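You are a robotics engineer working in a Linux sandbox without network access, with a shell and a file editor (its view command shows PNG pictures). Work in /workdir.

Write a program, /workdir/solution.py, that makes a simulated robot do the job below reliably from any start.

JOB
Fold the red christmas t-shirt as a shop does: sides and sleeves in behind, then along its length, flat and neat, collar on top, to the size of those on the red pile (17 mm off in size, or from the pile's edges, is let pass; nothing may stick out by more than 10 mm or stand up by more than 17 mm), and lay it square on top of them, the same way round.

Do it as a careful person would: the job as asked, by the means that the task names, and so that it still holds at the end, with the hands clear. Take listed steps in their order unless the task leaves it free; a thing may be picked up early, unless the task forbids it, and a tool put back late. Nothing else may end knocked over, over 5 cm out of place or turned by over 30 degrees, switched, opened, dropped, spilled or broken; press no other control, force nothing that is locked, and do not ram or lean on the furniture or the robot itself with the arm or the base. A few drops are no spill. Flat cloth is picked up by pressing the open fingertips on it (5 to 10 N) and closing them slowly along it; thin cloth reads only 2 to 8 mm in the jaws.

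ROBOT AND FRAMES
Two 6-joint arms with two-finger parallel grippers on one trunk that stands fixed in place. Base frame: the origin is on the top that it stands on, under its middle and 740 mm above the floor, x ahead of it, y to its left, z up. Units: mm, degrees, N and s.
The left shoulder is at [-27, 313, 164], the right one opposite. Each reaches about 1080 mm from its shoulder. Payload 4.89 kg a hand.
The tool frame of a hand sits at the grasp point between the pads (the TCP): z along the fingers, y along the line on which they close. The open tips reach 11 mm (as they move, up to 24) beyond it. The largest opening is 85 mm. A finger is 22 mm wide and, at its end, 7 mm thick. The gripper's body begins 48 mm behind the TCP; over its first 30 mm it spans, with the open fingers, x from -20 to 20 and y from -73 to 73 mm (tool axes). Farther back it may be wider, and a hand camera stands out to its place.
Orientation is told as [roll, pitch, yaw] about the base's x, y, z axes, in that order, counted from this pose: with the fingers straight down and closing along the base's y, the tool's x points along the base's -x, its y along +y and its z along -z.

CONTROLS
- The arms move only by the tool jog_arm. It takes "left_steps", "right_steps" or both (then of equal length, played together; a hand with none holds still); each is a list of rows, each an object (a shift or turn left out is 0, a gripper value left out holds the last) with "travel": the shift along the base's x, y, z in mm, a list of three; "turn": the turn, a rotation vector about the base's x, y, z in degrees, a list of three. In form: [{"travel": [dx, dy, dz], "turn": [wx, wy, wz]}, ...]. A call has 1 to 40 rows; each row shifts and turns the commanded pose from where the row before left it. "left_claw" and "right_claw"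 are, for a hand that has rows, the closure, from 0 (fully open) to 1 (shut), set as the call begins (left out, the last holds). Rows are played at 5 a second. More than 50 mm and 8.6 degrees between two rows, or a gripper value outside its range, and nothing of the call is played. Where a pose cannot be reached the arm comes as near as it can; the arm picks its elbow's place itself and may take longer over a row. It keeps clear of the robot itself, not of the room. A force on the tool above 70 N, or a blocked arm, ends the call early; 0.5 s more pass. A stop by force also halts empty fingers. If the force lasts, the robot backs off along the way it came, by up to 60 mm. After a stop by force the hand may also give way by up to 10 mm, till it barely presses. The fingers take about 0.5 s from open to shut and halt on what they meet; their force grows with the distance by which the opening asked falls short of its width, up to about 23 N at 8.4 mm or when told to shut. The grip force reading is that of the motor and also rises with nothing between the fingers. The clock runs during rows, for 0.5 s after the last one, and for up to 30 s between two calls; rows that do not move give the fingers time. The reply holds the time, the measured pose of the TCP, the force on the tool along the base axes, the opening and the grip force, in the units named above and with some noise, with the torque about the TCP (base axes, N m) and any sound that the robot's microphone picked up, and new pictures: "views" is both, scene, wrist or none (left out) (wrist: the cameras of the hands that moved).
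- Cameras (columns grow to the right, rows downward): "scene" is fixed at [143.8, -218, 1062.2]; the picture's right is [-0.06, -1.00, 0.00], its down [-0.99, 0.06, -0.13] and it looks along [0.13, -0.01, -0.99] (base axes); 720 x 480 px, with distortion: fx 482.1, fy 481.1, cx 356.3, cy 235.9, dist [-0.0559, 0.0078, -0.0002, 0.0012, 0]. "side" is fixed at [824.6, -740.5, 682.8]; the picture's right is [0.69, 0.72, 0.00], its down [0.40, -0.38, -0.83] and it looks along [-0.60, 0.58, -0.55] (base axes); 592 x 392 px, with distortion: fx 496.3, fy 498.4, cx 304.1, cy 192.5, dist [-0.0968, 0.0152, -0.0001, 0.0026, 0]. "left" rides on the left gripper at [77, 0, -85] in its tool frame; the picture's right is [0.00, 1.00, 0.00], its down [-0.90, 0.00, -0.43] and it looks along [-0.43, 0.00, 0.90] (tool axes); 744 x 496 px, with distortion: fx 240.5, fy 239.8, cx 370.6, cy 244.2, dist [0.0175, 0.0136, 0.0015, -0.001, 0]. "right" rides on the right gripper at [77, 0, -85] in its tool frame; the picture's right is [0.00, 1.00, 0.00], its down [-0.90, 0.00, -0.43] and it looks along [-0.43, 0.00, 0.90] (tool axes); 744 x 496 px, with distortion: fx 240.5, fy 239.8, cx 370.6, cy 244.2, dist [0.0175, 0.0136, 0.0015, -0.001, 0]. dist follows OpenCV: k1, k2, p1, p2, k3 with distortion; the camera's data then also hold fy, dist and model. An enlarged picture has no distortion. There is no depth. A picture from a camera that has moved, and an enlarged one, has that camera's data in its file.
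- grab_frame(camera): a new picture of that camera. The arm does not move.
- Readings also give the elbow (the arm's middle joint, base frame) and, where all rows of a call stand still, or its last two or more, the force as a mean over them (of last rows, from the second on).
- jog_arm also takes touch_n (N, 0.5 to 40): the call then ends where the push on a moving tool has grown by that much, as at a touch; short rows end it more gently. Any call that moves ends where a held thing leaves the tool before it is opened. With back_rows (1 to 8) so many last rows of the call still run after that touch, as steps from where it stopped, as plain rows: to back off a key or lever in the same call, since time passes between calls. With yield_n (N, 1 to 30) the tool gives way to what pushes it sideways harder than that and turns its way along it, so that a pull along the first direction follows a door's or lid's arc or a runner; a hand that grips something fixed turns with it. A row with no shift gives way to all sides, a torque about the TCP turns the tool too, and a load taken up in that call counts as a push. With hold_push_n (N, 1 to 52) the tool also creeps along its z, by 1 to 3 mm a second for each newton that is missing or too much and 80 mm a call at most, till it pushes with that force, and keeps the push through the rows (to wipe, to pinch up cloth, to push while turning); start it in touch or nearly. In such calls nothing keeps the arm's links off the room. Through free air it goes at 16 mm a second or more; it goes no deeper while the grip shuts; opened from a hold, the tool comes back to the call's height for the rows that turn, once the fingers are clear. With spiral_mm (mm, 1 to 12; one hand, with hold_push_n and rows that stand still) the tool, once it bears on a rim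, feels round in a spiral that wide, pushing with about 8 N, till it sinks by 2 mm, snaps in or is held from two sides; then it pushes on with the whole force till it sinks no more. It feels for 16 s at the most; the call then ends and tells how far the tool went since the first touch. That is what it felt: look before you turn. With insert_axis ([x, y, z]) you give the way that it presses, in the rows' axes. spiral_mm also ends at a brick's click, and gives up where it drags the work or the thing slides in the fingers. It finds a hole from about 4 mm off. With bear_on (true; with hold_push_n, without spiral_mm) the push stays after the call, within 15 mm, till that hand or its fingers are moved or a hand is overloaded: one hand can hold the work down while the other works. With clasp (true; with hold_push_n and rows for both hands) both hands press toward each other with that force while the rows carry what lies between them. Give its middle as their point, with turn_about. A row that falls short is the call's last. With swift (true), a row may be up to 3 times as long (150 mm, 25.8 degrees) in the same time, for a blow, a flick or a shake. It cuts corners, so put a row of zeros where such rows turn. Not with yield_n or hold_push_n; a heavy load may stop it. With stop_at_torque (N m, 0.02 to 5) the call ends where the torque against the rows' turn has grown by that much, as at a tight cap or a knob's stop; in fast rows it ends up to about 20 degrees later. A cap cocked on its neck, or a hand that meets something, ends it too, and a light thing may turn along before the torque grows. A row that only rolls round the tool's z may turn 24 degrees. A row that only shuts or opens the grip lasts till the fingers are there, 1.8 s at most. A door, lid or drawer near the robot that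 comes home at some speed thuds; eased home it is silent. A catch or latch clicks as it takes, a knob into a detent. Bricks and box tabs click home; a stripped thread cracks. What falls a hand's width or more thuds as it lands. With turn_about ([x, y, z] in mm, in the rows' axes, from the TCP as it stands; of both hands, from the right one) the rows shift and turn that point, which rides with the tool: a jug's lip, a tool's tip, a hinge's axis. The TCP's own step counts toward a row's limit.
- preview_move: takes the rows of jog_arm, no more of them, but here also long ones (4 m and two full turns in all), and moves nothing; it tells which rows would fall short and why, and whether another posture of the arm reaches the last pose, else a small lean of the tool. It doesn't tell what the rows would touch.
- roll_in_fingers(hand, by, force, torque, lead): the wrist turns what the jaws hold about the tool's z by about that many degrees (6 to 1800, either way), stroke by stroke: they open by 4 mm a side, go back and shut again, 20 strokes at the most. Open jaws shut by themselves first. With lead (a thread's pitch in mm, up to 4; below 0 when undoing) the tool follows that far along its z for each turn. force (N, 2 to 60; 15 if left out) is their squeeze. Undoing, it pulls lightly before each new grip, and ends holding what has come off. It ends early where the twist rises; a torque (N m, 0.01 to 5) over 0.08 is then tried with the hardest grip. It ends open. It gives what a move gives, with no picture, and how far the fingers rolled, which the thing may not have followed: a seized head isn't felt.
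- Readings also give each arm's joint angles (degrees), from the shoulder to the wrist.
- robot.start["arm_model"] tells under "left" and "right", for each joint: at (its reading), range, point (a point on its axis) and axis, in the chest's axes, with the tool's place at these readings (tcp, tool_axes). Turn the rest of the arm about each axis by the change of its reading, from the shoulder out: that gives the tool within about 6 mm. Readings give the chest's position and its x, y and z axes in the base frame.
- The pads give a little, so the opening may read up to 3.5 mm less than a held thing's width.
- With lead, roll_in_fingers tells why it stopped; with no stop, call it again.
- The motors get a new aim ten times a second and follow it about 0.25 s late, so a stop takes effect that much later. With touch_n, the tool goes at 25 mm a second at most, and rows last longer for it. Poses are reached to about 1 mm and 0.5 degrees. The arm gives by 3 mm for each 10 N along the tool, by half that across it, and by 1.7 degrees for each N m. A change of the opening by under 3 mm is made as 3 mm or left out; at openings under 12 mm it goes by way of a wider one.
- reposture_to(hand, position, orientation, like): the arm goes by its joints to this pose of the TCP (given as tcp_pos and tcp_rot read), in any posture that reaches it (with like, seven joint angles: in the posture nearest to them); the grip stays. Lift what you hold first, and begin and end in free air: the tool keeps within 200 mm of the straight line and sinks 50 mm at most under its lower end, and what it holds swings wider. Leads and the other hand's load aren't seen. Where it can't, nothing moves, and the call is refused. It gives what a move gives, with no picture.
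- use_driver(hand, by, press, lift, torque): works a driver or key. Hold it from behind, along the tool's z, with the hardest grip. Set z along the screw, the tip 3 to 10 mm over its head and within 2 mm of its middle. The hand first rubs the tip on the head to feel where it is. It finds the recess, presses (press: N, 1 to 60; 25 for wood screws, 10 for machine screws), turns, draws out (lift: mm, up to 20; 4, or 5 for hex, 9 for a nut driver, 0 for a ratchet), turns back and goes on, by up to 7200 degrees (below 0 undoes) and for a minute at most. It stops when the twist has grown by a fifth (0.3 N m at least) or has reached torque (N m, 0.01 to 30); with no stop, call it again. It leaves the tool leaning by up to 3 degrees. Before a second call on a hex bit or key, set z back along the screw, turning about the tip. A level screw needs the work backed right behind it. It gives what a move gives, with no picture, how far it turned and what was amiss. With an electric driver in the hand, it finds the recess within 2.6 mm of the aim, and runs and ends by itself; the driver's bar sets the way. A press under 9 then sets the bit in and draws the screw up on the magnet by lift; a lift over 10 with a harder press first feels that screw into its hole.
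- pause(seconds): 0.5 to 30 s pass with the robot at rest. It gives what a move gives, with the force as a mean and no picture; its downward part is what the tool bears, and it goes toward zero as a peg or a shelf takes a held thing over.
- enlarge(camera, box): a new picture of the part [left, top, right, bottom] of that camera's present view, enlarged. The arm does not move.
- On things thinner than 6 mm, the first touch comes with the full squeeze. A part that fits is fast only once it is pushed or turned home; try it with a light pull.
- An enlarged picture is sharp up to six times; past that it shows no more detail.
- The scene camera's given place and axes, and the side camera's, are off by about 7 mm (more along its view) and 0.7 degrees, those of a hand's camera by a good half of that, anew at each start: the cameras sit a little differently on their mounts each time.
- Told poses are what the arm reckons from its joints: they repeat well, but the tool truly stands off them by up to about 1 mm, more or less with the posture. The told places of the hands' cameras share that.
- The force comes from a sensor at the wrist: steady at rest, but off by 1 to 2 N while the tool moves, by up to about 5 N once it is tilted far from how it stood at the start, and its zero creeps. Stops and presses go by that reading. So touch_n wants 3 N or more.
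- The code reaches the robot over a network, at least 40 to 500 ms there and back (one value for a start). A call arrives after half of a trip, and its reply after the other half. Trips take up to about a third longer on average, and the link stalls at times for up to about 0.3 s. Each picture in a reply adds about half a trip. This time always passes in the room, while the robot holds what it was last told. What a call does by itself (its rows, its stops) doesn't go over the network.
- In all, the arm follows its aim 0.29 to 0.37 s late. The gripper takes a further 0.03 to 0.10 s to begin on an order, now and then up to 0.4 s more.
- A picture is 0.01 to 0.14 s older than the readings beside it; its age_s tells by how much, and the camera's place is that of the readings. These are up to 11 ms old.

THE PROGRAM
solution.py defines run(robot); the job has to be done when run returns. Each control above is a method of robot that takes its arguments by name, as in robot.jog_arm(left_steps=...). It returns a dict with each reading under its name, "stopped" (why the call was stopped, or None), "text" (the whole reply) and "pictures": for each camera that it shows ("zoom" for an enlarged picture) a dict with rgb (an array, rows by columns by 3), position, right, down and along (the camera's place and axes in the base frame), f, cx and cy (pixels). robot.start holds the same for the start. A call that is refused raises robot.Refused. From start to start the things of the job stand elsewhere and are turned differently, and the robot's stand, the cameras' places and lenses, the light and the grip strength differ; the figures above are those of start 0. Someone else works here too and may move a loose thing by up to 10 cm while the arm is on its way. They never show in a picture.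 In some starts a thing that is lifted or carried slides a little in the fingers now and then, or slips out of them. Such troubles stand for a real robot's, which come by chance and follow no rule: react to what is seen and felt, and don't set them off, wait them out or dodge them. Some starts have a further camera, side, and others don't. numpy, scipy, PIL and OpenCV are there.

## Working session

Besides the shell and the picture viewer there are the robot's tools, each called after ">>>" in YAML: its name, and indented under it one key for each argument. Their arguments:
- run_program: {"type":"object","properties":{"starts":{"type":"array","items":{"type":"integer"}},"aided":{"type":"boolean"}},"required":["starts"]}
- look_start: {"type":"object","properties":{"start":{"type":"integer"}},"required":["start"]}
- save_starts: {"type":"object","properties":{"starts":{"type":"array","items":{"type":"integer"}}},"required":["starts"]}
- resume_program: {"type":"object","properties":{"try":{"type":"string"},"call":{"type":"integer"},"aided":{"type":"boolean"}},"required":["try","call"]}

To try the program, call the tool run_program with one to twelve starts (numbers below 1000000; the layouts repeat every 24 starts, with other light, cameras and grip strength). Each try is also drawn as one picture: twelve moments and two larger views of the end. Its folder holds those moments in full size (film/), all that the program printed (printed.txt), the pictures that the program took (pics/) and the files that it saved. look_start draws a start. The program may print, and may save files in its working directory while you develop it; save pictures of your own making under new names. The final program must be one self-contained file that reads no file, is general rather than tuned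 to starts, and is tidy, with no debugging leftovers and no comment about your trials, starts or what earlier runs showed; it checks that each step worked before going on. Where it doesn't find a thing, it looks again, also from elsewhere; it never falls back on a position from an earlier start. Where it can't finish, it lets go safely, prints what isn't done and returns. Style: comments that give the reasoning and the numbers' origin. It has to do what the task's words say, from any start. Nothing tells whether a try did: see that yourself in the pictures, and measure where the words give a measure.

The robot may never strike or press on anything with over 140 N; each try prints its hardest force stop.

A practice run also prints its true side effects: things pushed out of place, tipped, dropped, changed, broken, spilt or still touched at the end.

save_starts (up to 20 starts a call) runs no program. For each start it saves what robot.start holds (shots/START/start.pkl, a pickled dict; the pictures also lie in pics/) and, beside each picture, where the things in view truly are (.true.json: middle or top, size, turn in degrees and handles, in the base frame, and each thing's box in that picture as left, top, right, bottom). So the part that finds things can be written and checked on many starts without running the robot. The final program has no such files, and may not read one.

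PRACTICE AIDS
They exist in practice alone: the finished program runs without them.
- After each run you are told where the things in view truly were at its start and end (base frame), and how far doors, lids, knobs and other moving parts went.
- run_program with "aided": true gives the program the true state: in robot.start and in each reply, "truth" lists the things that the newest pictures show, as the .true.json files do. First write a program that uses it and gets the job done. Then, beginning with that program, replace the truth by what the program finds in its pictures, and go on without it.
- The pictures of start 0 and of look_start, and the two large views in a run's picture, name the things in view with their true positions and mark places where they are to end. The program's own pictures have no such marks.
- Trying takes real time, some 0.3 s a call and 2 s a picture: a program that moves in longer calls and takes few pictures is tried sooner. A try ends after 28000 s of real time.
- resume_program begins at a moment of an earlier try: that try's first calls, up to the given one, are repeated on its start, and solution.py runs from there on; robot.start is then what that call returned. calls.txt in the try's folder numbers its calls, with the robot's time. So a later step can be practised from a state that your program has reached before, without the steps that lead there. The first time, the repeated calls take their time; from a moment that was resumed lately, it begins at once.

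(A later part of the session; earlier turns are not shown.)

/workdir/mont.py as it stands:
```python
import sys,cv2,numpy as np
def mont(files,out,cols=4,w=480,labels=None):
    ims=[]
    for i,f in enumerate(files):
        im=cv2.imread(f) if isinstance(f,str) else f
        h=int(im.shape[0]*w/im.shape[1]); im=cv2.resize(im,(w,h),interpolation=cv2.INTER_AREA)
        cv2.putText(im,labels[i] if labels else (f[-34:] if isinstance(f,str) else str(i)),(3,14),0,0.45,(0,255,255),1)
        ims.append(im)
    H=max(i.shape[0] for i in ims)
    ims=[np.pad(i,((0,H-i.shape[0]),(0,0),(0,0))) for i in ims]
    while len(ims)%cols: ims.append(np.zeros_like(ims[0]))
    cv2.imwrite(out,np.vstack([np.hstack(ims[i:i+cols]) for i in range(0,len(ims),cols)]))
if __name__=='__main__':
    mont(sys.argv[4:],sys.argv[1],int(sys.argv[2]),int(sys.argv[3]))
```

```bash
cd /workdir && cat src/f_spread.py src/d_see.py
```

```text
# ---------------------------------------------------------------------------
# Spreading the shirt: flat, face down, its hem towards the pile's side
# ---------------------------------------------------------------------------

SIDES = np.array([[-1, 1], [1, 1]])


def both(places, z, yaws, lean=(0, 0), give=HOLDING):
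    """Waypoints for two hands."""
    return np.array([at(place, height, yaw, lean, give)
                     for place, height, yaw in zip(places, np.broadcast_to(z, 2), np.broadcast_to(yaws, 2))])


def spanning(middle, direction, span):
    """Two places `span` apart, the second in that direction (degrees) from the first."""
    return middle + np.outer((-0.5, 0.5), span * heading(direction))


def closing(direction):
    """The yaw at which the jaws close along a direction."""
    return angle(direction) + 90


class Spreader:
    """A heap is opened in steps. Held up by a tip, its lowest point is another
    corner; laid out between those two, it shows further corners; and laid out
    by the corners of its hem, it comes to lie flat."""

    def __init__(self, table):
        self.table, self.arms = table, table.arms
        self.layouts, self.tries = self.find_layouts(), 0
        self.forget()

    def forget(self):
        # For each end just let go: where it lies, and where it would lie if taut.
        # Between the ends and the robot the cloth is bunched up, till `flat_from`.
        self.ends, self.flat_from = [], -np.inf

    def spread(self, place):
        self.forget()
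        for _ in range(P["lays"]):
            sight = self.table.shirt(place)
            sight.fit((self.flat_from, self.table.end))
            if self.is_ready(sight):
                return sight
            hem, sleeves = self.corners(sight, HEM_CORNER), self.corners(sight, SLEEVE_TIP)
            tips = self.tips(sight)
            log("spread", sight.agreement(slice(None)), [c is not None for c in hem + sleeves], sight.print_shows())  # DEV
            self.forget()
            if all(hem):
                place = self.lay_by_hem(sight, hem)
            elif all(sleeves):
                place = self.lay_by_sleeves(sleeves)
            else:
                place = self.lay_by_tail(tips)
        raise Trouble("the shirt does not come to lie flat")

    def is_ready(self, sight):
        table, frame = self.table, sight.frame
        on_table = frame(*PATTERN.T)[:, 0] < table.end - 12
        trunk = on_table & ((PATTERN[:, 1] < 220) | (np.abs(PATTERN[:, 0]) < 105))
        log("ready?", sight.agreement(trunk), frame.origin, float(angle(frame.axis)), sight.print_shows())  # DEV
        return (sight.agreement(trunk) > 0.75 and not sight.print_shows() and frame.axis[1] * table.side > 0.9
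                and length(frame.origin - self.layouts[1].origin) < 70 and self.can_fold(frame, 80))

    def corners(self, sight, corner):
        """The tips at the pattern's two corners of a kind. A corner counts if
        it lies flat, or if it is one that a hand has just let go."""
        tips, share = [], sight.agreement(slice(None))
        for local in SIDES * corner:
            place, tip = sight.frame(*local), sight.corner(local)
            if share < 0.22 or place[0] < self.flat_from:
                tip = None
            if tip is None and share > 0.55 and place[0] > self.table.end - 15:
                tip = place, unit(sight.middle - place)         # it hangs over the edge
            for end, taut in self.ends if tip is None and share >= 0.22 else ():
                if abs(taut[1] - place[1]) < 60 and -50 < taut[0] - place[0] < 180:
                    tip = sight.farthest(unit(end - sight.middle), end, 60)
            tips.append(tip)
        return tips

    def tips(self, sight):
        """Tips to hang the shirt from, the most promising first."""
        tips = [tip for tip in sight.tips() if tip[0][0] < self.table.end - 15]
        if self.flat_from > 0:
            # What hung lowest between the hands is a corner that neither held.
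            apex = sight.farthest(np.array([1.0, 0]), sight.middle, 400)
            flat = [sight.corner(local) for local in SIDES * HEM_CORNER if sight.frame(*local)[0] > self.flat_from]
            return [tip for tip in flat + [apex] if tip and tip[0][0] < self.table.end - 15][:1] + tips

        # From the collar both hem corners hang equally low and would be caught
        # together; of a heap's two ends, the blunter is less likely the collar.
        def bluntness(tip):
            return (filled(sight.outline) & (length(MAP - tip[0]) < 45)).sum()

        tips = sorted(tips[:2], key=bluntness, reverse=True) + tips[2:4]
        self.tries += 1     # after a try that led nowhere, another tip comes first
        return [tips[k] for k in np.roll(np.arange(len(tips)), 1 - self.tries)]

    def lay_by_tail(self, tips):
        """Hang the shirt from one tip, trail it over the table, and take its tail too."""
        table, arms = self.table, self.arms
        holder, outwards = int(table.side < 0), table.place(0, 1)
        x, out = min(380, table.end - 100, table.wall - 180), table.border + 120
        for tip, inward in tips:
            try:
                choice = arms.choose([[at(tip + 12 * inward, z, closing(inward), give=give)]
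                                      for z, give in ((0, PINCHING), (130, ALOFT))], 40, [(holder,)])
                log("tip", tip, inward)  # DEV
                arms.pinch(choice, 2)
                break
            except Trouble:
                if arms.holding:
                    raise
        else:
            raise Trouble("no tip of the shirt is in reach")
        yaw = 90 if arms.poses[holder, 3] > 0 else -90
        # The shirt's longest diagonal is 525 mm. The tail is dragged a little,
        # so that corners which hang at different lengths come apart.
        arms.move({holder: [arms.here(holder, (0, 0, 130), ALOFT)] + [
            at(table.place(x, out + far), z, yaw, give=ALOFT)
            for far, z in ((0, 540), (20, 490), (120, 400), (250, 320), (380, 260))]})
        arms.check_hold()
        tail = table.sight(table.look(table.place(x - 30, out + 40), 280, 1 - holder))
        if tail: snap("tail", tail.view, 3, table.place(x, out + 100), 200)  # DEV
        tail = tail and tail.farthest(-outwards, table.place(x, out + 80), 240)
        if not tail:
            raise Trouble("the shirt's tail is not to be seen")
        tip, inward = tail
        log("tail", tip, inward)  # DEV
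        arms.pinch(arms.choose([[at(tip + P["tbite"] * inward, 0, closing(inward), give=PINCHING)]], P["tgap"], [(1 - holder,)]))
        span = length(arms.poses[0, :3] - arms.poses[1, :3]) - 15
        places = spanning(self.hanging_place(), -90, span)
        yaws = np.floor(arms.poses[:, 3] / 180) * 180 + 90
        arms.follow([[arms.here(h, (0, 0, 100 * (h != holder)), ALOFT) for h in (0, 1)],
                     both(places, 380, yaws, give=ALOFT)])
        # Only a diagonal is this long; the other sleeve then hangs 312 mm below it.
        span = arms.stretch(540)
        return self.lay_towards_robot(span, 312 if span > 480 else 270)

    def lay_by_sleeves(self, sleeves):
        tips, inward = (np.array(v) for v in zip(*sleeves))
        grasps = tips + 12 * inward
        grasps[:, 0] = np.minimum(grasps[:, 0], self.table.end - 22)
        middle, direction, span = grasps.mean(0), angle(grasps[1] - grasps[0]), length(grasps[1] - grasps[0]) - 30
        turn = (-direction) % 180 - 90
        yaws = closing(inward)
        last_yaws = np.floor((yaws + turn) / 180) * 180 + 90
        way = [both(grasps, 0, yaws, give=PINCHING), both(spanning(middle, direction, span), 150, yaws, give=ALOFT)]
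        way += [both(spanning(middle + t * (self.hanging_place() - middle), direction + t * turn, span),
                     380, yaws + t * (last_yaws - yaws), give=ALOFT) for t in (0.5, 1)]
        choice = self.arms.choose(way, 36, [(0, 1) if grasps[0, 1] > grasps[1, 1] else (1, 0)])
        self.arms.pinch(choice)
        self.arms.follow(choice.way[1:])
        return self.lay_towards_robot(self.arms.stretch(540), SLEEVE_TIP[1] + 8)

    def hanging_place(self):
        return self.table.place(min(400, self.table.wall - 130), self.table.border + 215)

    def lay_towards_robot(self, span, depth):
        """Draw the shirt, which hangs `depth` below the hands, over the table
        so that its lower edge lies flat."""
        table, arms = self.table, self.arms
        out, yaws, span = table.border + 215, arms.poses[:, 3], span - 12
        far, last_span = min(table.end - 35, table.wall - 110, 510), min(span - 50, 330)
        # The outer hand has to keep 205 mm from the base of its arm.
        beside = max(BASES[0, 1] - (out + last_span / 2), 0)
        near = max(BASES[0, 0] + np.sqrt(max(205 ** 2 - beside ** 2, 0)), 185) + 15
        # Trailing cloth sags so that each mm of height costs about 0.68 mm of
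        # its length. The hands stop pulling where its edge has come to `far`.
        last_z = np.clip((depth - (far - near)) / 0.68, 45, 260)
        way = [both(spanning(table.place(x, out), -90, apart), z, yaws, give=ALOFT)
               for x, z, apart in ((far + 30, 370, span), (far + 30, 310, span),
                                   ((far + near) / 2, (310 + last_z) / 2, span - 10),
                                   (near, last_z, min(span - 30, 380)), (near - 15, 22, last_span))]
        arms.follow(way)
        self.ends = list(zip(way[-1][:, :2], spanning(table.place(near - 15, out), -90, span + 40)))
        self.flat_from = near + 10
        log("laid", float(near), float(far), float(last_z))  # DEV
        arms.release(gap=25)
        return table.place((far + near) / 2 - 30, out)

    def can_fold(self, frame, strain):
        """Whether the hands reach the near side of a shirt that lies there."""
        near, u = -np.sign(frame.right[0]), np.array([HEM_CORNER[0] - 10, 215])
        way = side_way(frame, pulled(frame, near, SIDE_ROWS, np.full(2, 21)), near, u, self.table.pile.size[0] / 2)
        try:
            return self.arms.choose(way, SIDE_GAP).cost < strain
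        except Trouble:
            return False

    def find_layouts(self):
        """Where the shirt shall lie, its hem beside the pile: first with both
        hem corners on the table, then as much farther out as folding needs."""
        table = self.table
        out, layouts = max(table.border + 28, -110), []
        for x in np.arange(min(table.end - 178, table.wall - 280, 330), min(table.wall - 230, 390), 15):
            # The collar touches down far enough out to pass the nearest arm's shoulder.
            layouts.append(Frame(table.place(x, out), table.place(min(x + P["tilt"], 410, table.wall - 195) - x, 455)))
            if self.can_fold(layouts[-1], 35):
                break
        log("layouts", layouts[0].origin, layouts[-1].origin, layouts[-1].axis)  # DEV
        return layouts[0], layouts[-1]

    def lay_by_hem(self, sight, hem):
        table, arms, frame = self.table, self.arms, sight.frame
        grasps = np.array([tip for tip, _ in hem]) + 10 * frame.axis + np.outer((13, -13), frame.right)
        grasps[:, 0] = np.minimum(grasps[:, 0], table.end - 20)
        middle, direction = grasps.mean(0), angle(grasps[1] - grasps[0])
        span = min(length(grasps[1] - grasps[0]), 2 * HEM_CORNER[0] - 26)
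        flat = sight.agreement(slice(None)) > 0.55
        goal, axis = self.layouts[int(flat)].origin, self.layouts[int(flat)].axis
        # The collar touches down 470 mm from the hem's place and is then drawn a little.
        top, yaw = goal + 490 * axis, closing(frame.axis)
        lifted = middle + 100 * frame.axis

        def rising(turn):
            return [both(grasps, 0, yaw, give=PINCHING),
                    both(spanning(middle + 50 * frame.axis, direction, span - 20), 150, yaw, give=ALOFT)] + [
                both(spanning(lifted + t * (top - lifted), direction + share * turn, span - 20), z, yaw + share * turn, give=ALOFT)
                for t, share, z in ((0.1, 0.25, 400), (0.3, 0.6, 450), (0.65, 0.9, 450))]

        def laying(direction, span, yaws):
            # The hem's edge ends 25 mm beyond the fingertips.
            return [both(spanning(goal + (25 + far) * axis, direction, span), z, yaws, -lean * P["lean"] * axis, give)
                    for far, z, lean, give in ((465, 440, 1, ALOFT), (465, 395, 1, ALOFT), (340, 340, 1, ALOFT),
                                               (170, 190, 0.8, ALOFT), (50, 50, 0.5, ALOFT), (0, 8, 0.3, HOLDING))]

        # Drawn with its trunk trailing as it now lies, the shirt keeps its upper
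        # face up; after half a turn more it shows the other. If the face is not
        # known, the easier way is taken.
        keep = wrap(angle(axis) - angle(frame.axis))
        worth = 0 if not flat else 1000 if sight.print_shows() else -1000
        choices = []
        for turn, bonus in ((keep, -worth), (keep - 180, worth), (keep + 180, worth)):
            # The arm on the working side ends at the nearer corner, or the arms would cross.
            order = (0, 1) if (heading(direction + turn)[0] > 0) == (table.side > 0) else (1, 0)
            try:
                if abs(turn) < (215 if flat else 150):
                    choice = arms.choose(rising(turn) + laying(direction + turn, span, yaw + turn), 30, [order])
                    choices.append((choice.cost - bonus, turn, choice))
            except Trouble:
                continue
        if not choices:
            raise Trouble("the hem is out of reach")
        _, turn, choice = min(choices, key=lambda c: c[0])
        log("hem", float(keep), float(turn), worth, choice.hands, goal, axis)  # DEV

        def spanned(way, span):
            way = way.copy()
            way[..., :2] = way[..., :2].mean(1, keepdims=True) + unit(way[..., :2] - way[:, ::-1, :2]) * span / 2
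            return way

        arms.pinch(choice)
        arms.follow([*choice.way[1:5], *spanned(choice.way[5:6], span - 20)])
        span = arms.stretch(2 * HEM_CORNER[0]) - 8
        arms.follow(spanned(choice.way[6:], span), step=35)
        self.ends = [(place, place) for place in arms.poses[:, :2].copy()]
        arms.release(-P["hemwipe"] * axis, 25)
        return goal + 210 * axis
# ---------------------------------------------------------------------------
# Seeing. Pictures are redrawn as maps of a level plane, in base coordinates.
# ---------------------------------------------------------------------------

CELL = 1.5                      # mm; about a hand camera's pixel from 360 mm
MAP = np.stack(np.meshgrid(np.arange(-150, 720, CELL), np.arange(-680, 680, CELL), indexing="ij"), -1)
SPACING = 4.0                   # mm between the points of an outline


class Frame:
    """A place and a direction on the table: w counts along it, u to its right."""

    def __init__(self, origin, axis):
        self.origin, self.axis = np.array(origin, float), unit(axis)
        self.right = -across(self.axis)

    def __call__(self, u, w):
        return self.origin + np.multiply.outer(u, self.right) + np.multiply.outer(w, self.axis)

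    def local(self, points):
        return (points - self.origin) @ np.stack([self.right, self.axis], -1)


class Box(Frame):
    """The smallest rectangle round some points, its axis nearest to `hint`."""

    def __init__(self, points, hint):
        turn = cv2.minAreaRect(points.astype(np.float32))[2]
        axes = heading(turn + 90.0 * np.arange(4))
        super().__init__((0, 0), axes[np.argmax(axes @ hint)])
        inside = self.local(points)
        self.origin = self(*(inside.min(0) + inside.max(0)) / 2)
        self.size = np.ptp(inside, axis=0)

    def corners(self, margin=0.0):
        return self(*(np.array([[-1, -1], [1, -1], [1, 1], [-1, 1]]) * (self.size / 2 + margin)).T)

    def distance(self, points):
        """How far points lie outside the rectangle (below 0 inside)."""
        out = np.abs(self.local(points)) - self.size / 2
        return length(np.maximum(out, 0)) + np.minimum(out.max(-1), 0)


def cells(points):
    """Points as OpenCV wants them on a map."""
    return np.round((points - MAP[0, 0]) / CELL)[..., ::-1].astype(np.int32)


def filled(polygon):
    return cv2.fillPoly(np.zeros(MAP.shape[:2], np.uint8), [cells(polygon)], 1) > 0


def resampled(loop):
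    """A closed line as evenly spaced points, anticlockwise."""
    if (across(loop) * np.roll(loop, -1, 0)).sum() < 0:
        loop = loop[::-1]
    loop = np.r_[loop, loop[:1]]
    arc = np.r_[0, np.cumsum(length(np.diff(loop, axis=0)))]
    steps = np.arange(0, arc[-1] - SPACING / 2, SPACING)
    return np.stack([np.interp(steps, arc, loop[:, k]) for k in (0, 1)], -1)


def outward(loop, reach=2):
    return -across(unit(np.roll(loop, -reach, 0) - np.roll(loop, reach, 0)))


def outlines(mask, least_area):
    """The outlines of a mask's patches, largest first."""
    found = cv2.findContours(mask.astype(np.uint8), cv2.RETR_EXTERNAL, cv2.CHAIN_APPROX_NONE)[0]
    loops = []
    for contour in sorted(found, key=cv2.contourArea, reverse=True):
        if cv2.contourArea(contour) * CELL ** 2 >= least_area:
            loop = MAP[contour[:, 0, 1], contour[:, 0, 0]]
            loop = resampled(ndimage.gaussian_filter1d(loop, 1.0, axis=0, mode="wrap"))
            loops.append(loop + outward(loop) * CELL / 2)   # the contour runs through the last cells inside
    return loops


def redness(rgb):
    """About 0.7 on the cloth and near 0 on the table, in light and shade alike."""
    return (rgb[..., 0] - rgb[..., 1:].max(-1)) / (rgb[..., 0] + 8)


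RED = 0.3                       # the redness of an even mix of cloth and table


class View:
    """A picture with its camera; `mount` corrects the camera's told place
    (mm) and axes (degrees), and `balls` are the robot's links at the time."""

    def __init__(self, picture, mount=np.zeros(6), balls=STAND_BALLS, radii=STAND_RADIUS):
        self.picture, self.balls, self.radii = picture, balls, radii
        axes = np.stack([picture[k] for k in ("right", "down", "along")], -1)
        self.place = picture["position"] + axes @ mount[:3]
        self.axes = axes @ Rotation.from_rotvec(mount[3:], degrees=True).as_matrix()
        self.maps = {}

    def pixels(self, points, z):
        p = self.picture
        ray = (points - self.place[:2]) @ self.axes[:2] + (z - self.place[2]) * self.axes[2]
        x, y = (ray[..., k] / np.maximum(ray[..., 2], 1) for k in (0, 1))
        k1, k2, p1, p2, k3 = p.get("dist", np.zeros(5))
        r2 = np.minimum(x * x + y * y, 5)
        scale = 1 + r2 * (k1 + r2 * (k2 + r2 * k3))
        return (p["f"] * (x * scale + 2 * p1 * x * y + p2 * (r2 + 2 * x * x)) + p["cx"],
                p.get("fy", p["f"]) * (y * scale + p1 * (r2 + 2 * y * y) + 2 * p2 * x * y) + p["cy"])

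    def map(self, z):
        """The colours of the plane at height z; black outside the picture."""
        if z not in self.maps:
            columns, rows = (np.float32(v) for v in self.pixels(MAP, z))
            rgb = cv2.remap(np.float32(self.picture["rgb"]), columns, rows, cv2.INTER_LINEAR)
            self.maps[z] = cv2.GaussianBlur(rgb, (0, 0), 0.8)
        return self.maps[z]

    def red(self, z):
        return ndimage.binary_opening(redness(self.map(z)) > RED)

    def shows(self, points, z):
        """Whether points are in the picture and not behind the robot."""
        columns, rows = self.pixels(points, z)
        height, width = self.picture["rgb"].shape[:2]
        rays = np.c_[points, np.full(len(points), z)] - self.place
        balls = self.balls - self.place
        depth = unit(rays) @ balls.T
        hidden = ((depth > self.radii + 40) & (depth < length(rays)[:, None])
                  & (length(balls) ** 2 - depth ** 2 < self.radii ** 2)).any(1)
        return ~hidden & (columns > 5) & (columns < width - 5) & (rows > 5) & (rows < height - 5)

    def onto(self, points, z, new_z):
        """Where points of the map at height z lie if they truly are at new_z."""
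        return self.place[:2] + (points - self.place[:2]) * (new_z - self.place[2]) / (z - self.place[2])

    def trees(self, z):
        """The middles of the printed trees: green patches on a white disc."""
        rgb = self.map(z)
        green = (rgb[..., 1] - rgb[..., 0]) / (rgb[..., 1] + 8) > 0.13
        green &= rgb[..., 1] > rgb[..., 2]
        labels, count = ndimage.label(ndimage.binary_closing(ndimage.binary_opening(green), iterations=5))
        areas = np.bincount(labels.ravel()) * CELL ** 2
        return [MAP[labels == k].mean(0) for k in range(1, count + 1) if 500 < areas[k] < 5000]


# ---------------------------------------------------------------------------
# The shirt and the pile
# ---------------------------------------------------------------------------

# Half of the shirt as it lies flat, measured in pictures: u from its middle
# line, w from its hem.
HEM_CORNER, ARMPIT, CUFF_CORNER = np.array([160.0, 0]), np.array([162.0, 257]), np.array([200.0, 250])
SLEEVE_TIP, SHOULDER, NECK = np.array([243.0, 338]), np.array([130.0, 400]), np.array([47.0, 437])
HALF = np.array([HEM_CORNER, ARMPIT, CUFF_CORNER, SLEEVE_TIP, SHOULDER, NECK, (25, 429), (0, 427)])
PATTERN = resampled(np.r_[HALF, HALF[-2::-1] * (-1, 1)])
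PRINT_RADIUS, PRINT_W = 67.0, 280.0
FOLDED = np.array([182.0, 222.0])   # only to know the pile by; its size is then measured


def find_pile(view, z):
    """Among the printed trees, the one that a red rectangle surrounds best:
    (score from 0 to 1, the tree's place, the rectangle), or None."""
    u, w = (g.ravel() for g in np.meshgrid(np.arange(-125, 126, 6.0), np.arange(-145, 146, 6.0)))
    tree_w = -55.0                  # the tree lies this far from the pile's middle, away from the collar
    out = np.maximum(np.abs(u) - FOLDED[0] / 2, np.abs(w) - FOLDED[1] / 2)
    disc = np.hypot(u, w - tree_w) - PRINT_RADIUS
    inside, outside = (out < -6) & (disc > 6) & (w < 90), (out > 8) | (disc < -8)
    red, best = view.red(z), None
    for tree in view.trees(z):
        for turn in range(0, 360, 4):
            frame = Frame(tree - tree_w * heading(turn), heading(turn))
            column, row = np.clip(cells(frame(u, w)), 0, np.array(red.shape[::-1]) - 1).T
            score = red[row, column][inside].mean() - red[row, column][outside].mean()
            if best is None or score > best[0]:
                best = score, tree, frame
    if best is None:
        return None
    return best[0], best[1], Box(best[2](*(FOLDED / 2 * [[-1, -1], [1, -1], [1, 1], [-1, 1]]).T), best[2].axis)


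def fit_pattern(outline, seen, flat_x, expected=None):
    """Lay the flat pattern on an outline so that as much of it as possible
    agrees, near the expected frame if there is one. Only between the two
    flat_x need the cloth lie flat. Gives the pattern's frame and, for each of
    its points, how far off it is."""
    seen = seen & (outline[:, 0] > flat_x[0])
    tree, normals, pattern_normals = spatial.cKDTree(outline), outward(outline), outward(PATTERN)

    def compare(frame):
        points = frame(*PATTERN.T)
        turned = frame(*pattern_normals.T) - frame.origin
        off, nearest = tree.query(points)
        agrees = seen[nearest] & ((turned * normals[nearest]).sum(1) > 0.7)
        return points, nearest, np.where(agrees, off, 99)

    def settle(frame):
        for tolerance in (20, 14, 10, 7, 7):
            points, nearest, off = compare(frame)
            weight, normal, middle = np.exp(-(off / tolerance) ** 2 / 2), normals[nearest], points.mean(0)
            rows = np.c_[normal, (across(points - middle) * normal).sum(1) / 200]
            error = ((outline[nearest] - points) * normal).sum(1)
            step = np.linalg.solve((rows.T * weight) @ rows + 0.5 * np.eye(3), (rows.T * weight) @ error)
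            frame = Frame(frame.origin + step[:2] + across(frame.origin - middle) * step[2] / 200,
                          frame.axis + across(frame.axis) * step[2] / 200)
        points, _, off = compare(frame)
        stray = depth_in(PATTERN, frame.local(outline)) < -25
        missing = (depth_in(outline, points) < -20) & (points[:, 0] > flat_x[0] + 30) & (points[:, 0] < flat_x[1])
        return np.exp(-(off / 8) ** 2 / 2).sum() - 0.3 * stray.sum() - 0.4 * missing.sum(), frame, off

    if expected:
        return settle(expected)[1:]
    # Start wherever 160 mm of the outline look like the pattern round a corner.
    window, count = np.arange(-20, 21), len(outline)
    pieces = (outline @ (1, 1j))[(np.arange(count)[:, None] + window) % count]
    middles = pieces.mean(1)
    pieces = pieces - middles[:, None]
    fits = []
    for corner in [c * (side, 1) for c in (HEM_CORNER, SLEEVE_TIP, NECK) for side in (-1, 1)]:
        piece = (PATTERN @ (1, 1j))[(np.argmin(length(PATTERN - corner)) + window) % len(PATTERN)]
        match = pieces @ np.conj(piece - piece.mean())
        misfit = (np.abs(pieces) ** 2).sum(1) - 2 * np.abs(match)
        dips = np.flatnonzero(misfit == ndimage.minimum_filter1d(misfit, 15, mode="wrap"))
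        for k in dips[np.argsort(misfit[dips])][:4]:
            turn = match[k] / abs(match[k])
            origin = middles[k] - turn * piece.mean()
            fits.append(settle(Frame((origin.real, origin.imag), (-turn.imag, turn.real))))
    return max(fits, key=lambda fit: fit[0])[1:]


def depth_in(loop, points):
    """How far points lie inside an outline (below 0 outside)."""
    distance, nearest = spatial.cKDTree(loop).query(points)
    return distance * np.sign(((loop[nearest] - points) * outward(loop)[nearest]).sum(-1))
```

```bash
cd /workdir && cat src/b_arm.py; cat sheet.py; cat dry.sh
```

```text
# ---------------------------------------------------------------------------
# The arms' shape. A hand's pose is six numbers: the place of the shut
# fingertips, the yaw, and the lean (degrees towards x and y) of the wrist.
# ---------------------------------------------------------------------------

TIP = 24.0                      # shut fingertips beyond the TCP (data sheet)
BASES = np.array([[60.0, 420.0, 0.0], [60.0, -420.0, 0.0]])
# Link lengths as robot.start["arm_model"] gives them.
SHOULDER_Z, UPPER_ARM, FOREARM, WRIST_OFFSET, WRIST_LINK, TOOL_LINK = 164, 425, 392.2, 133.3, 100, 242


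def tool_axes(pose):
    yaw, lean = np.radians(pose[..., 3]), np.radians(pose[..., 4:6])
    tilt = length(lean)[..., None] + 1e-9
    k = np.concatenate([across(lean), 0 * tilt], -1) / tilt

    def tilted(x, y):
        v = np.stack([x, y, 0 * x], -1)
        along = (k * v).sum(-1, keepdims=True)
        return v * np.cos(tilt) + np.cross(k, v) * np.sin(tilt) + k * along * (1 - np.cos(tilt))

    x, y = tilted(-np.cos(yaw), -np.sin(yaw)), tilted(-np.sin(yaw), np.cos(yaw))
    return x, y, np.cross(x, y)


def tcp_frame(pose):
    """The TCP's place, and its turn counted from the fingers-down pose."""
    x, y, z = tool_axes(pose)
    return pose[..., :3] - TIP * z, Rotation.from_matrix(np.stack([-x, y, -z], -1))


# Each link is a row of balls: (name, radius, count). The radii are those at
# which preview_move begins to report that the arm would meet the robot.
LINKS = [("shoulder", 90, 2), ("upper", 70, 8), ("elbow", 55, 3), ("forearm", 48, 9),
         ("wrist1", 44, 4), ("wrist2", 44, 3), ("wrist3", 44, 3), ("body", 38, 2),
         ("knuckles", 15, 5), ("finger", 11, 3), ("finger", 11, 3), ("camera", 15, 2)]
BALL_LINK = np.array([name for name, _, n in LINKS for _ in range(n)])
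BALL_RADIUS = np.array([float(r) for _, r, n in LINKS for _ in range(n)])
# The robot's fixed parts: both bases, and the foot, bracket and pole between them.
STAND = [((60, 420, 20), (60, 420, 175), 100, 3), ((60, -420, 20), (60, -420, 175), 100, 3),
         ((0, 0, 10), (0, 0, 50), 55, 2), ((-80, 0, 78), (25, 0, 78), 28, 4),
         ((-8, 0, 80), (-200, 0, 790), 38, 18)]
STAND_BALLS = np.concatenate([np.linspace(a, b, n) for a, b, _, n in STAND])
STAND_RADIUS = np.array([float(r) for _, _, r, n in STAND for _ in range(n)])


def arm_shape(hand, pose, gap):
    """The arm's balls, and how far (about mm) its joints are from their ends."""
    x, y, z = tool_axes(pose)
    side = (-1, 1)[hand]
    tcp = pose[..., :3] - TIP * z
    wrist3 = tcp - TOOL_LINK * z
    out = (wrist3 - BASES[hand])[..., :2]
    swing = angle(out) - side * np.degrees(np.arcsin(np.minimum(WRIST_OFFSET / length(out), 1)))
    ahead = np.concatenate([heading(swing), 0 * swing[..., None]], -1)
    inward = side * np.cross(UP, ahead)
    link = unit(side * np.cross(z, inward))
    wrist2 = wrist3 - WRIST_LINK * link
    shoulder = BASES[hand] + SHOULDER_Z * UP + 0 * tcp
    far, high = ((wrist2 - shoulder) * ahead).sum(-1), (wrist2 - shoulder)[..., 2]
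    reach = np.hypot(far, high)
    rise = np.arctan2(high, far) + np.arccos(np.clip(
        (UPPER_ARM ** 2 + reach ** 2 - FOREARM ** 2) / (2 * UPPER_ARM * reach), -1, 1))
    elbow = shoulder + UPPER_ARM * (np.cos(rise)[..., None] * ahead + np.sin(rise)[..., None] * UP)
    wrist1 = wrist2 - WRIST_OFFSET * inward
    roll = np.degrees(np.arctan2(-(y * link).sum(-1), -(x * link).sum(-1)))
    roll = pose[..., 3] - swing + wrap(roll - pose[..., 3] + swing)
    knuckle, finger, end = (42 + 18 * gap / 85) * y, (gap / 2 + 6) * y, (12 - 12 * gap / 85) * z
    ends = [(shoulder + 70 * inward, shoulder + 142 * inward),
            (shoulder + 138 * inward, elbow + 138 * inward),
            (elbow + 150 * inward, elbow + 7 * inward), (elbow + 7 * inward, wrist1 + 7 * inward),
            (wrist1 - 10 * inward, wrist2), (wrist2 - 20 * link, wrist3 - 30 * link),
            (wrist3 - 15 * z, tcp - 165 * z), (tcp - 130 * z, tcp - 95 * z),
            (tcp - 63 * z - knuckle, tcp - 63 * z + knuckle),
            (tcp - 35 * z + finger, tcp + end + finger), (tcp - 35 * z - finger, tcp + end - finger),
            (tcp + 80 * x - 92 * z, tcp + 50 * x - 110 * z)]
    balls = np.concatenate([np.linspace(a, b, n, axis=-2) for (a, b), (_, _, n) in zip(ends, LINKS)], -2)
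    # A nearly straight elbow is slow, and the last joint ends at 175 degrees.
    slack = np.stack([810 - reach, reach - 130, 2 * (172 - np.abs(roll)), 2 * (165 - np.abs(swing))], -1)
    return balls, slack


def least_distances():
    """For each ball of the arms, how near each ball of the robot may come."""
    n = len(BALL_RADIUS)
    least = np.tile(BALL_RADIUS, 2)[:, None] + np.r_[BALL_RADIUS, BALL_RADIUS, STAND_RADIUS]
    root = np.isin(BALL_LINK, ("shoulder", "upper"))
    hand = ~root & ~np.isin(BALL_LINK, ("elbow", "forearm", "wrist1"))
    tested = np.zeros(least.shape, bool)
    tested[:n, n:2 * n] = True
    for k in (0, n):
        tested[k:k + n, k:k + n] = np.outer(hand, root)
        tested[k:k + n, 2 * n:] = ~root[:, None]
    least[:n, n:2 * n] += 10        # two arms that move together lag unequally
    return np.where(tested, least, -1e3)


LEAST = least_distances()
IS_FINGER = np.tile(BALL_LINK == "finger", 2)


def crowding(poses, gaps, walls, margin):
    """For pairs of poses [n, 2, 6]: a penalty for links that come nearer than
    the margin to anything, its slope by each pose, and each pair's least room."""
    nudged = poses[None] + 0.1 * np.r_[np.zeros((1, 6)), np.eye(6)][:, None, None]
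    shapes = [arm_shape(h, nudged[:, :, h], gaps[h]) for h in (0, 1)]
    balls = np.concatenate([s[0][0] for s in shapes], 1)
    count, n = balls.shape[:2]
    others = np.concatenate([balls, np.broadcast_to(STAND_BALLS, (count,) + STAND_BALLS.shape)], 1)
    square = ((balls ** 2).sum(-1)[:, :, None] + (others ** 2).sum(-1)[:, None]
              - 2 * balls @ others.transpose(0, 2, 1))
    s, i, j = np.nonzero(square < np.maximum(LEAST + margin, 0) ** 2 - 1e-3)
    apart = balls[s, i] - others[s, j]
    depth = LEAST[i, j] + margin - length(apart)
    push = np.zeros(others.shape)
    np.add.at(push, (s, i), -2 * depth[:, None] * unit(apart))
    np.add.at(push, (s, j), 2 * depth[:, None] * unit(apart))
    push, penalty, worst = push[:, :n], (depth ** 2).sum(), np.zeros(count)
    np.maximum.at(worst, s, depth)
    radius = np.tile(BALL_RADIUS, 2)
    for normal, offset in walls + [(-UP, 0.0)]:
        depth = np.maximum(balls @ normal + radius + margin - offset, 0)
        if normal[2]:
            depth[:, IS_FINGER] = 0
        push += 2 * depth[..., None] * normal
        penalty, worst = penalty + (depth ** 2).sum(), np.maximum(worst, depth.max(1))
    slope = np.zeros(poses.shape)
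    for h, (moved, slack) in enumerate(shapes):
        depth = np.maximum(margin - slack[0], 0)
        penalty, worst = penalty + (depth ** 2).sum(), np.maximum(worst, depth.max(1))
        slope[:, h] = 10 * (np.einsum("ksbx,sbx->sk", moved[1:] - moved[0], push[:, h * n // 2:(h + 1) * n // 2])
                            - np.einsum("ksb,sb->sk", slack[1:] - slack[0], 2 * depth))
    return penalty, slope, margin - worst


# How far a waypoint may give to make room, at the same cost each: mm in x, y,
# z, then degrees of yaw, of lean across and of lean along the closing line.
PINCHING = (0, 0, 0, 5, 12, 4)
HOLDING = (0, 0, 0, 5, 15, 15)
ALOFT = (0, 0, 0, 12, 30, 30)
VIEWING = (25, 25, 15, 15, 5, 5)
PASSING = (100, 100, 30, 60, 30, 30)
IDLE = (150, 150, 80, 90, 30, 30)


def at(place, z, yaw, lean=(0, 0), give=HOLDING):
    """A waypoint: a pose, followed by how far it may give."""
    return np.r_[place[0], place[1], z, yaw, lean, give].astype(float)


def make_room(way, gaps, walls, margin=14.0):
    """Bend waypoints [n, 2, 12] as little as needed for the whole way to be
    free. Gives the poses, the cost of the bending and the least room."""
    wish, count = way[..., :6], len(way)
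    basis = np.einsum("nhk,kl->nhkl", way[..., 6:], np.eye(6))
    basis[..., 4, 4:] = way[..., 10:11] * heading(wish[..., 3])
    basis[..., 5, 4:] = way[..., 11:12] * heading(wish[..., 3] + 90)
    step = np.diff(wish, axis=0)
    travel = length(step[..., :3]) + 2 * length(step[..., 3:])
    along = np.concatenate([[0]] + [k + np.arange(1, m + 1) / m for k, m in
                                    enumerate(np.ceil(travel.max(1) / 70 + 0.1))])
    blend = np.maximum(1 - np.abs(along[:, None] - np.arange(count)), 0)
    # A change of 10 degrees in 100 mm costs as much as one unit of give.
    stiff = np.r_[0, 0, 0, 0.3, 1, 1] / (travel[..., None] + 10)

    def bent(x):
        return np.einsum("nhk,nhkl->nhl", x.reshape(count, 2, 6), basis)

    def cost(x):
        bend = bent(x)
        penalty, slope, _ = crowding(np.einsum("sn,nhk->shk", blend, wish + bend), gaps, walls, margin)
        slope = np.einsum("sn,shk->nhk", blend, slope) / 4
        change = np.diff(bend, axis=0)
        slope[1:] += 2 * stiff * change
        slope[:-1] -= 2 * stiff * change
        return (x @ x + penalty / 4 + (stiff * change ** 2).sum(),
                2 * x + np.einsum("nhl,nhkl->nhk", slope, basis).ravel())

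    # Close to its own base an arm has to lean outwards, so the search starts there.
    out = wish[..., :2] - BASES[:, :2]
    lean = unit(out + (100, 0)) * np.maximum(300 - length(out), 0)[..., None] / 5
    first = np.zeros(wish.shape)
    first[..., 4:] = np.einsum("nhkl,nhl->nhk", basis[..., 4:, 4:], lean) / np.maximum(way[..., 10:], 15) ** 2
    first = min(first.ravel(), 0 * first.ravel(), key=lambda x: cost(x)[0])
    best = optimize.minimize(cost, first, jac=True, method="L-BFGS-B",
                             options={"maxiter": 90, "ftol": 1e-4})
    poses = wish + bent(best.x)
    room = crowding(np.einsum("sn,nhk->shk", blend, poses), gaps, walls, margin)[2]
    if not way[0, :, 6:].any():     # from a tight place, any way that is no tighter will do
        room = room - min(room[0] - 1, 0)
    return poses, best.fun, room.min()

"""python3 sheet.py run out width cols start[:a-b]... -> one row of snaps per start"""
import sys,glob,cv2,numpy as np
from mont import mont
run,out,w,cols=sys.argv[1],sys.argv[2],int(sys.argv[3]),int(sys.argv[4]); pat=sys.argv[5].split(','); ims=[];L=[]
for k in sys.argv[6:]:
    fs=[f for f in sorted(glob.glob(f'runs/{run}_start{k}/s[0-9]*.png')) if any(p in f.split('/')[-1] for p in pat)]
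    for f in fs:
        im=cv2.imread(f); h=max(im.shape[:2]); ims.append(np.pad(im,((0,h-im.shape[0]),(0,h-im.shape[1]),(0,0)))); L.append(f"{k} {f.split('/')[-1][1:-4]}")
mont(ims,out,cols,w,L)
for k in "$@"; do echo $k; done | OMP_NUM_THREADS=1 xargs -P2 -I{} python3 t2.py {} 2>&1 | cut -c1-330
```

```bash
cd /workdir && python3 sheet.py 014 v/m.png 280 7 half,strip,packet,hang,final 2 6 19 11 && python3 sheet.py 014 v/m2.png 280 7 half,strip,packet,hang,final 13 14 16 20 && for k in 2 6 19 11 13 14 16 20; do echo == $k; grep -E "^(half|side|strip|packet|TROUBLE|slide|pile|real|snap.*(strip|packet|final))" runs/014_start$k/log.txt | cut -c1-260; done
```

```text
== 2
pile [266, 174.7] 86.7 [180.1, 215] 36.5 [319.6, 172.8] [1.2, -53.6]
side 1 89.1 [149.8, 210.9] [0, 0] [259.9, 48.9] -75.8
half [4.1, 3.8] 1.76 [87, 95, 98, 99, 100, 100, 102, 101, 99, 101, 103, 102, 104]
slide [58.1, 126.9] [96.7, 101.8]
half [8.7, 1.8] 1.26 [101, 103, 104, 107, 109, 110, 113, 114, 113, 116, 114, 109, 111]
side -1 64.3 [150.8, 190.7] [78.3, 69.1] [310, 44.6] -90.0
snap 10 strip top 36.0
strip [194.5, 453.1] [88, 91, 93, 94, 95, 96, 96, 97, 96, 95, 96, 97, 96] [79, 82, 83, 85, 88, 90, 91, 93, 95, 97, 97, 95, 94] (-0, 449.7) (8.2, 425.2)
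pile [265.9, 174.5] 86.6 [180.4, 215.1] 36.5 [319.5, 172.7] [1.4, -53.6]
snap 13 packet top 40.0
packet [198, 231.1] [[3, 227], [2, 212]] [99, 99, 99, 98, 98, 98] [99, 96, 95, 95, 90, 90]
snap 16 final top 94.0
real 1449.5 35.1
== 6
pile [309.9, 362.5] -269.2 [179.6, 214.2] 34.0 [364, 365.1] [1.8, -54.1]
side 1 88.8 [149.8, 185.1] [0, 0] [254.6, 105.3] -77.7
half [11.7, 1.4] -1.02 [98, 96, 95, 96, 96, 96, 96, 95, 92, 91, 94, 90, 91]
slide [62.3, 111.4] [95.3, 92.2]
half [1.72, 1.9] 1.96 [101, 99, 98, 100, 100, 99, 100, 100, 100, 101, 104, 100, 100]
side -1 74.6 [147.8, 206.1] [91.8, 81] [309.9, 103.4] -89.8
snap 14 strip top 40.0
strip [192.6, 443.1] [94, 96, 96, 96, 95, 95, 95, 95, 95, 94, 94, 93, 91] [95, 94, 93, 94, 94, 93, 94, 94, 93, 93, 96, 93, 92] (0.38, 435.5) (3.9, 419.1)
pile [309.9, 362.6] -269.1 [179.5, 214.2] 34.0 [364.1, 365] [1.6, -54.2]
snap 17 packet top 44.0
packet [201.6, 231.7] [[1, 219], [5, 218]] [99, 99, 100, 101, 99, 96] [96, 99, 100, 101, 100, 100]
snap 20 final top 94.0
real 1873.8 38.0
== 19
pile [298.6, 214.9] 88.2 [181.4, 216.4] 39.2 [353.2, 214.6] [1.4, -54.6]
side 1 89.7 [151.9, 226.9] [0, 0] [253.5, 95.9] -77.7
half [7.5, 5.1] 2.3 [93, 97, 99, 102, 103, 104, 104, 105, 105, 105, 106, 111, 117]
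slide [61.5, 124.4] [98.6, 106.4]
half [7.2, -0.2] -0.5 [101, 105, 105, 107, 107, 108, 108, 108, 108, 108, 110, 113, 115]
side -1 68.2 [147.4, 210] [88.3, 88.5] [310, 88.9] -90.0
snap 9 strip top 45.0
strip [191.7, 445.2] [90, 93, 93, 93, 94, 94, 94, 94, 95, 96, 96, 95, 91] [93, 95, 96, 94, 94, 95, 95, 93, 92, 91, 92, 93, 95] (-0, 442.7) (4.6, 424.0)
pile [298.2, 215.4] 88.3 [180.4, 215.6] 39.2 [352.2, 214.6] [0.8, -54]
snap 12 packet top 42.0
packet [198.7, 230.1] [[6, 225], [7, 208]] [98, 98, 98, 97, 99, 96] [95, 95, 97, 98, 97, 98]
snap 15 final top 93.0
real 1371.9 30.2
== 11
pile [199.2, -206.4] -82.5 [183, 223.1] 33.7 [138, -214.6] [0.2, -61.8]
side -1 90.5 [150.3, 181.2] [0, 0] [298.9, -68.8] 79.6
half [-13.8, 3.3] 1.03 [103, 105, 104, 103, 102, 100, 98, 95, 93, 92, 90, 92, 92]
side 1 79.7 [148.3, 193] [-3.6, -50] [332.7, -77.7] 80.6
snap 12 strip top 50.0
strip [195.3, 450.3] [95, 96, 97, 97, 97, 97, 97, 98, 97, 96, 94, 90, 89] [97, 97, 97, 97, 96, 95, 93, 91, 90, 91, 93, 96, 97] (7.7, 429.8) (0.73, 438.3)
pile [199.3, -206.8] -82.6 [183, 222.7] 33.7 [137.8, -214.4] [-0.5, -62]
snap 15 packet top 51.0
packet [200.6, 242.1] [[1, 216], [6, 231]] [100, 100, 100, 99, 98, 95] [99, 100, 98, 98, 98, 98]
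snap 18 final top 95.0
real 1998.1 28.7
== 13
pile [177.4, -174.6] -71.3 [182.5, 221.9] 28.3 [120.4, -194.3] [0.5, -60.3]
side -1 90.3 [153.7, 176] [0, 0] [258.6, -21.1] 80.2
half [-13.8, 0.6] 0.25 [110, 109, 109, 108, 108, 106, 104, 102, 102, 102, 102, 100, 100]
slide [22, 61.2] [108.9, 101.8]
half [2.1, 4.2] -2.1 [109, 109, 109, 109, 109, 109, 109, 109, 109, 109, 109, 107, 106]
side 1 68.8 [148.7, 217.8] [14.2, 0.5] [278.3, -26.3] 87.2
snap 10 strip top 43.0
strip [195.9, 444.1] [95, 95, 93, 95, 96, 96, 97, 97, 97, 97, 96, 93, 88] [95, 97, 98, 97, 94, 94, 94, 94, 93, 93, 96, 97, 97] (4.6, 427.8) (7.6, 441.5)
pile [177.3, -174.7] -71.5 [182.2, 221.7] 28.3 [120.4, -194.4] [0.6, -60.2]
snap 13 packet top 48.0
packet [204.2, 228.3] [[0, 204], [0, 221]] [101, 101, 101, 99, 97, 95] [99, 98, 99, 100, 102, 101]
snap 16 final top 97.0
real 1508.5 33.4
== 14
pile [251.9, -270.4] -73.7 [183.8, 222.7] 32.7 [194.8, -288.5] [1.4, -59.9]
side -1 90.9 [146, 182.3] [0, 0] [300.8, -106.2] 82.6
half [-9, 3.5] -0.22 [98, 99, 98, 98, 97, 96, 96, 95, 95, 95, 96, 96, 95]
side 1 82.9 [149.2, 230.3] [-0.6, -38.2] [330.1, -113.6] 82.4
snap 11 strip top 38.0
strip [194.5, 440.8] [92, 92, 93, 93, 94, 95, 96, 96, 96, 97, 97, 96, 94] [96, 97, 97, 96, 96, 95, 93, 92, 92, 92, 94, 94, 97] (1.89, 427.0) (-0, 431.9)
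pile [251.8, -270.3] -73.9 [183.7, 223] 32.7 [194.7, -288.5] [1.7, -59.8]
snap 14 packet top 42.0
packet [197.2, 221.8] [[1, 205], [2, 210]] [93, 93, 94, 94, 94, 93] [93, 94, 95, 97, 97, 98]
snap 17 final top 103.0
real 1774.4 28.5
== 16
pile [271.9, -273] -99.2 [173.6, 210] 49.7 [216.7, -266.2] [2.1, -55.6]
side -1 85.8 [152.1, 219.7] [0, 0] [308.2, -104.6] 80.6
half [-11.6, 2.1] 0.9 [102, 101, 99, 97, 94, 93, 90, 88, 88, 87, 86, 85, 83]
side 1 78.0 [148.2, 201.2] [-10.8, -52.9] [337.1, -111] 81.5
snap 9 strip top 43.0
strip [190.7, 439.5] [95, 95, 94, 93, 92, 91, 89, 88, 87, 86, 85, 84, 80] [94, 95, 94, 93, 91, 89, 87, 85, 83, 81, 81, 81, 86] (2.5, 423.3) (2.2, 431.4)
pile [272.2, -273] -99.2 [173.5, 209.6] 49.7 [217.4, -266] [1.9, -55.2]
snap 12 packet top 42.0
packet [186.8, 226.1] [[0, 209], [3, 216]] [93, 92, 93, 93, 93, 92] [92, 93, 93, 92, 93, 92]
snap 15 final top 100.0
real 1418.3 29.0
== 20
pile [265.7, -221.9] -69.9 [180.5, 218.4] 34.2 [209.5, -242.7] [0.2, -59.9]
side -1 89.3 [149.4, 211.2] [0, 0] [314.8, -71.2] 81.1
TROUBLE a hand holds no cloth ['fold_sides:1278', 'fold_side:1334', 'pinch:431', 'check_hold:436']
side -1 89.3 [144.5, 213.5] [0, 0] [305.9, -71.8] 79.7
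half [-10.2, 2] -0.3 [106, 108, 110, 111, 111, 110, 110, 110, 109, 107, 109, 102, 94]
side 1 65.9 [149.4, 175.8] [-7.3, -60] [336.1, -79.5] 79.4
snap 12 strip top 59.0
strip [187.1, 442.2] [83, 87, 90, 92, 93, 93, 93, 93, 93, 89, 93, 86, 78] [89, 91, 92, 93, 93, 93, 93, 93, 92, 92, 93, 93, 92] (1.09, 406.6) (-0, 441.2)
pile [266, -222.1] -69.9 [179.7, 218.9] 34.2 [209.6, -243.2] [0.4, -60.2]
snap 15 packet top 51.0
packet [193.3, 232] [[0, 202], [4, 231]] [95, 97, 96, 96, 94, 91] [94, 95, 94, 94, 95, 96]
snap 18 final top 110.0
real 1461.9 27.5
```

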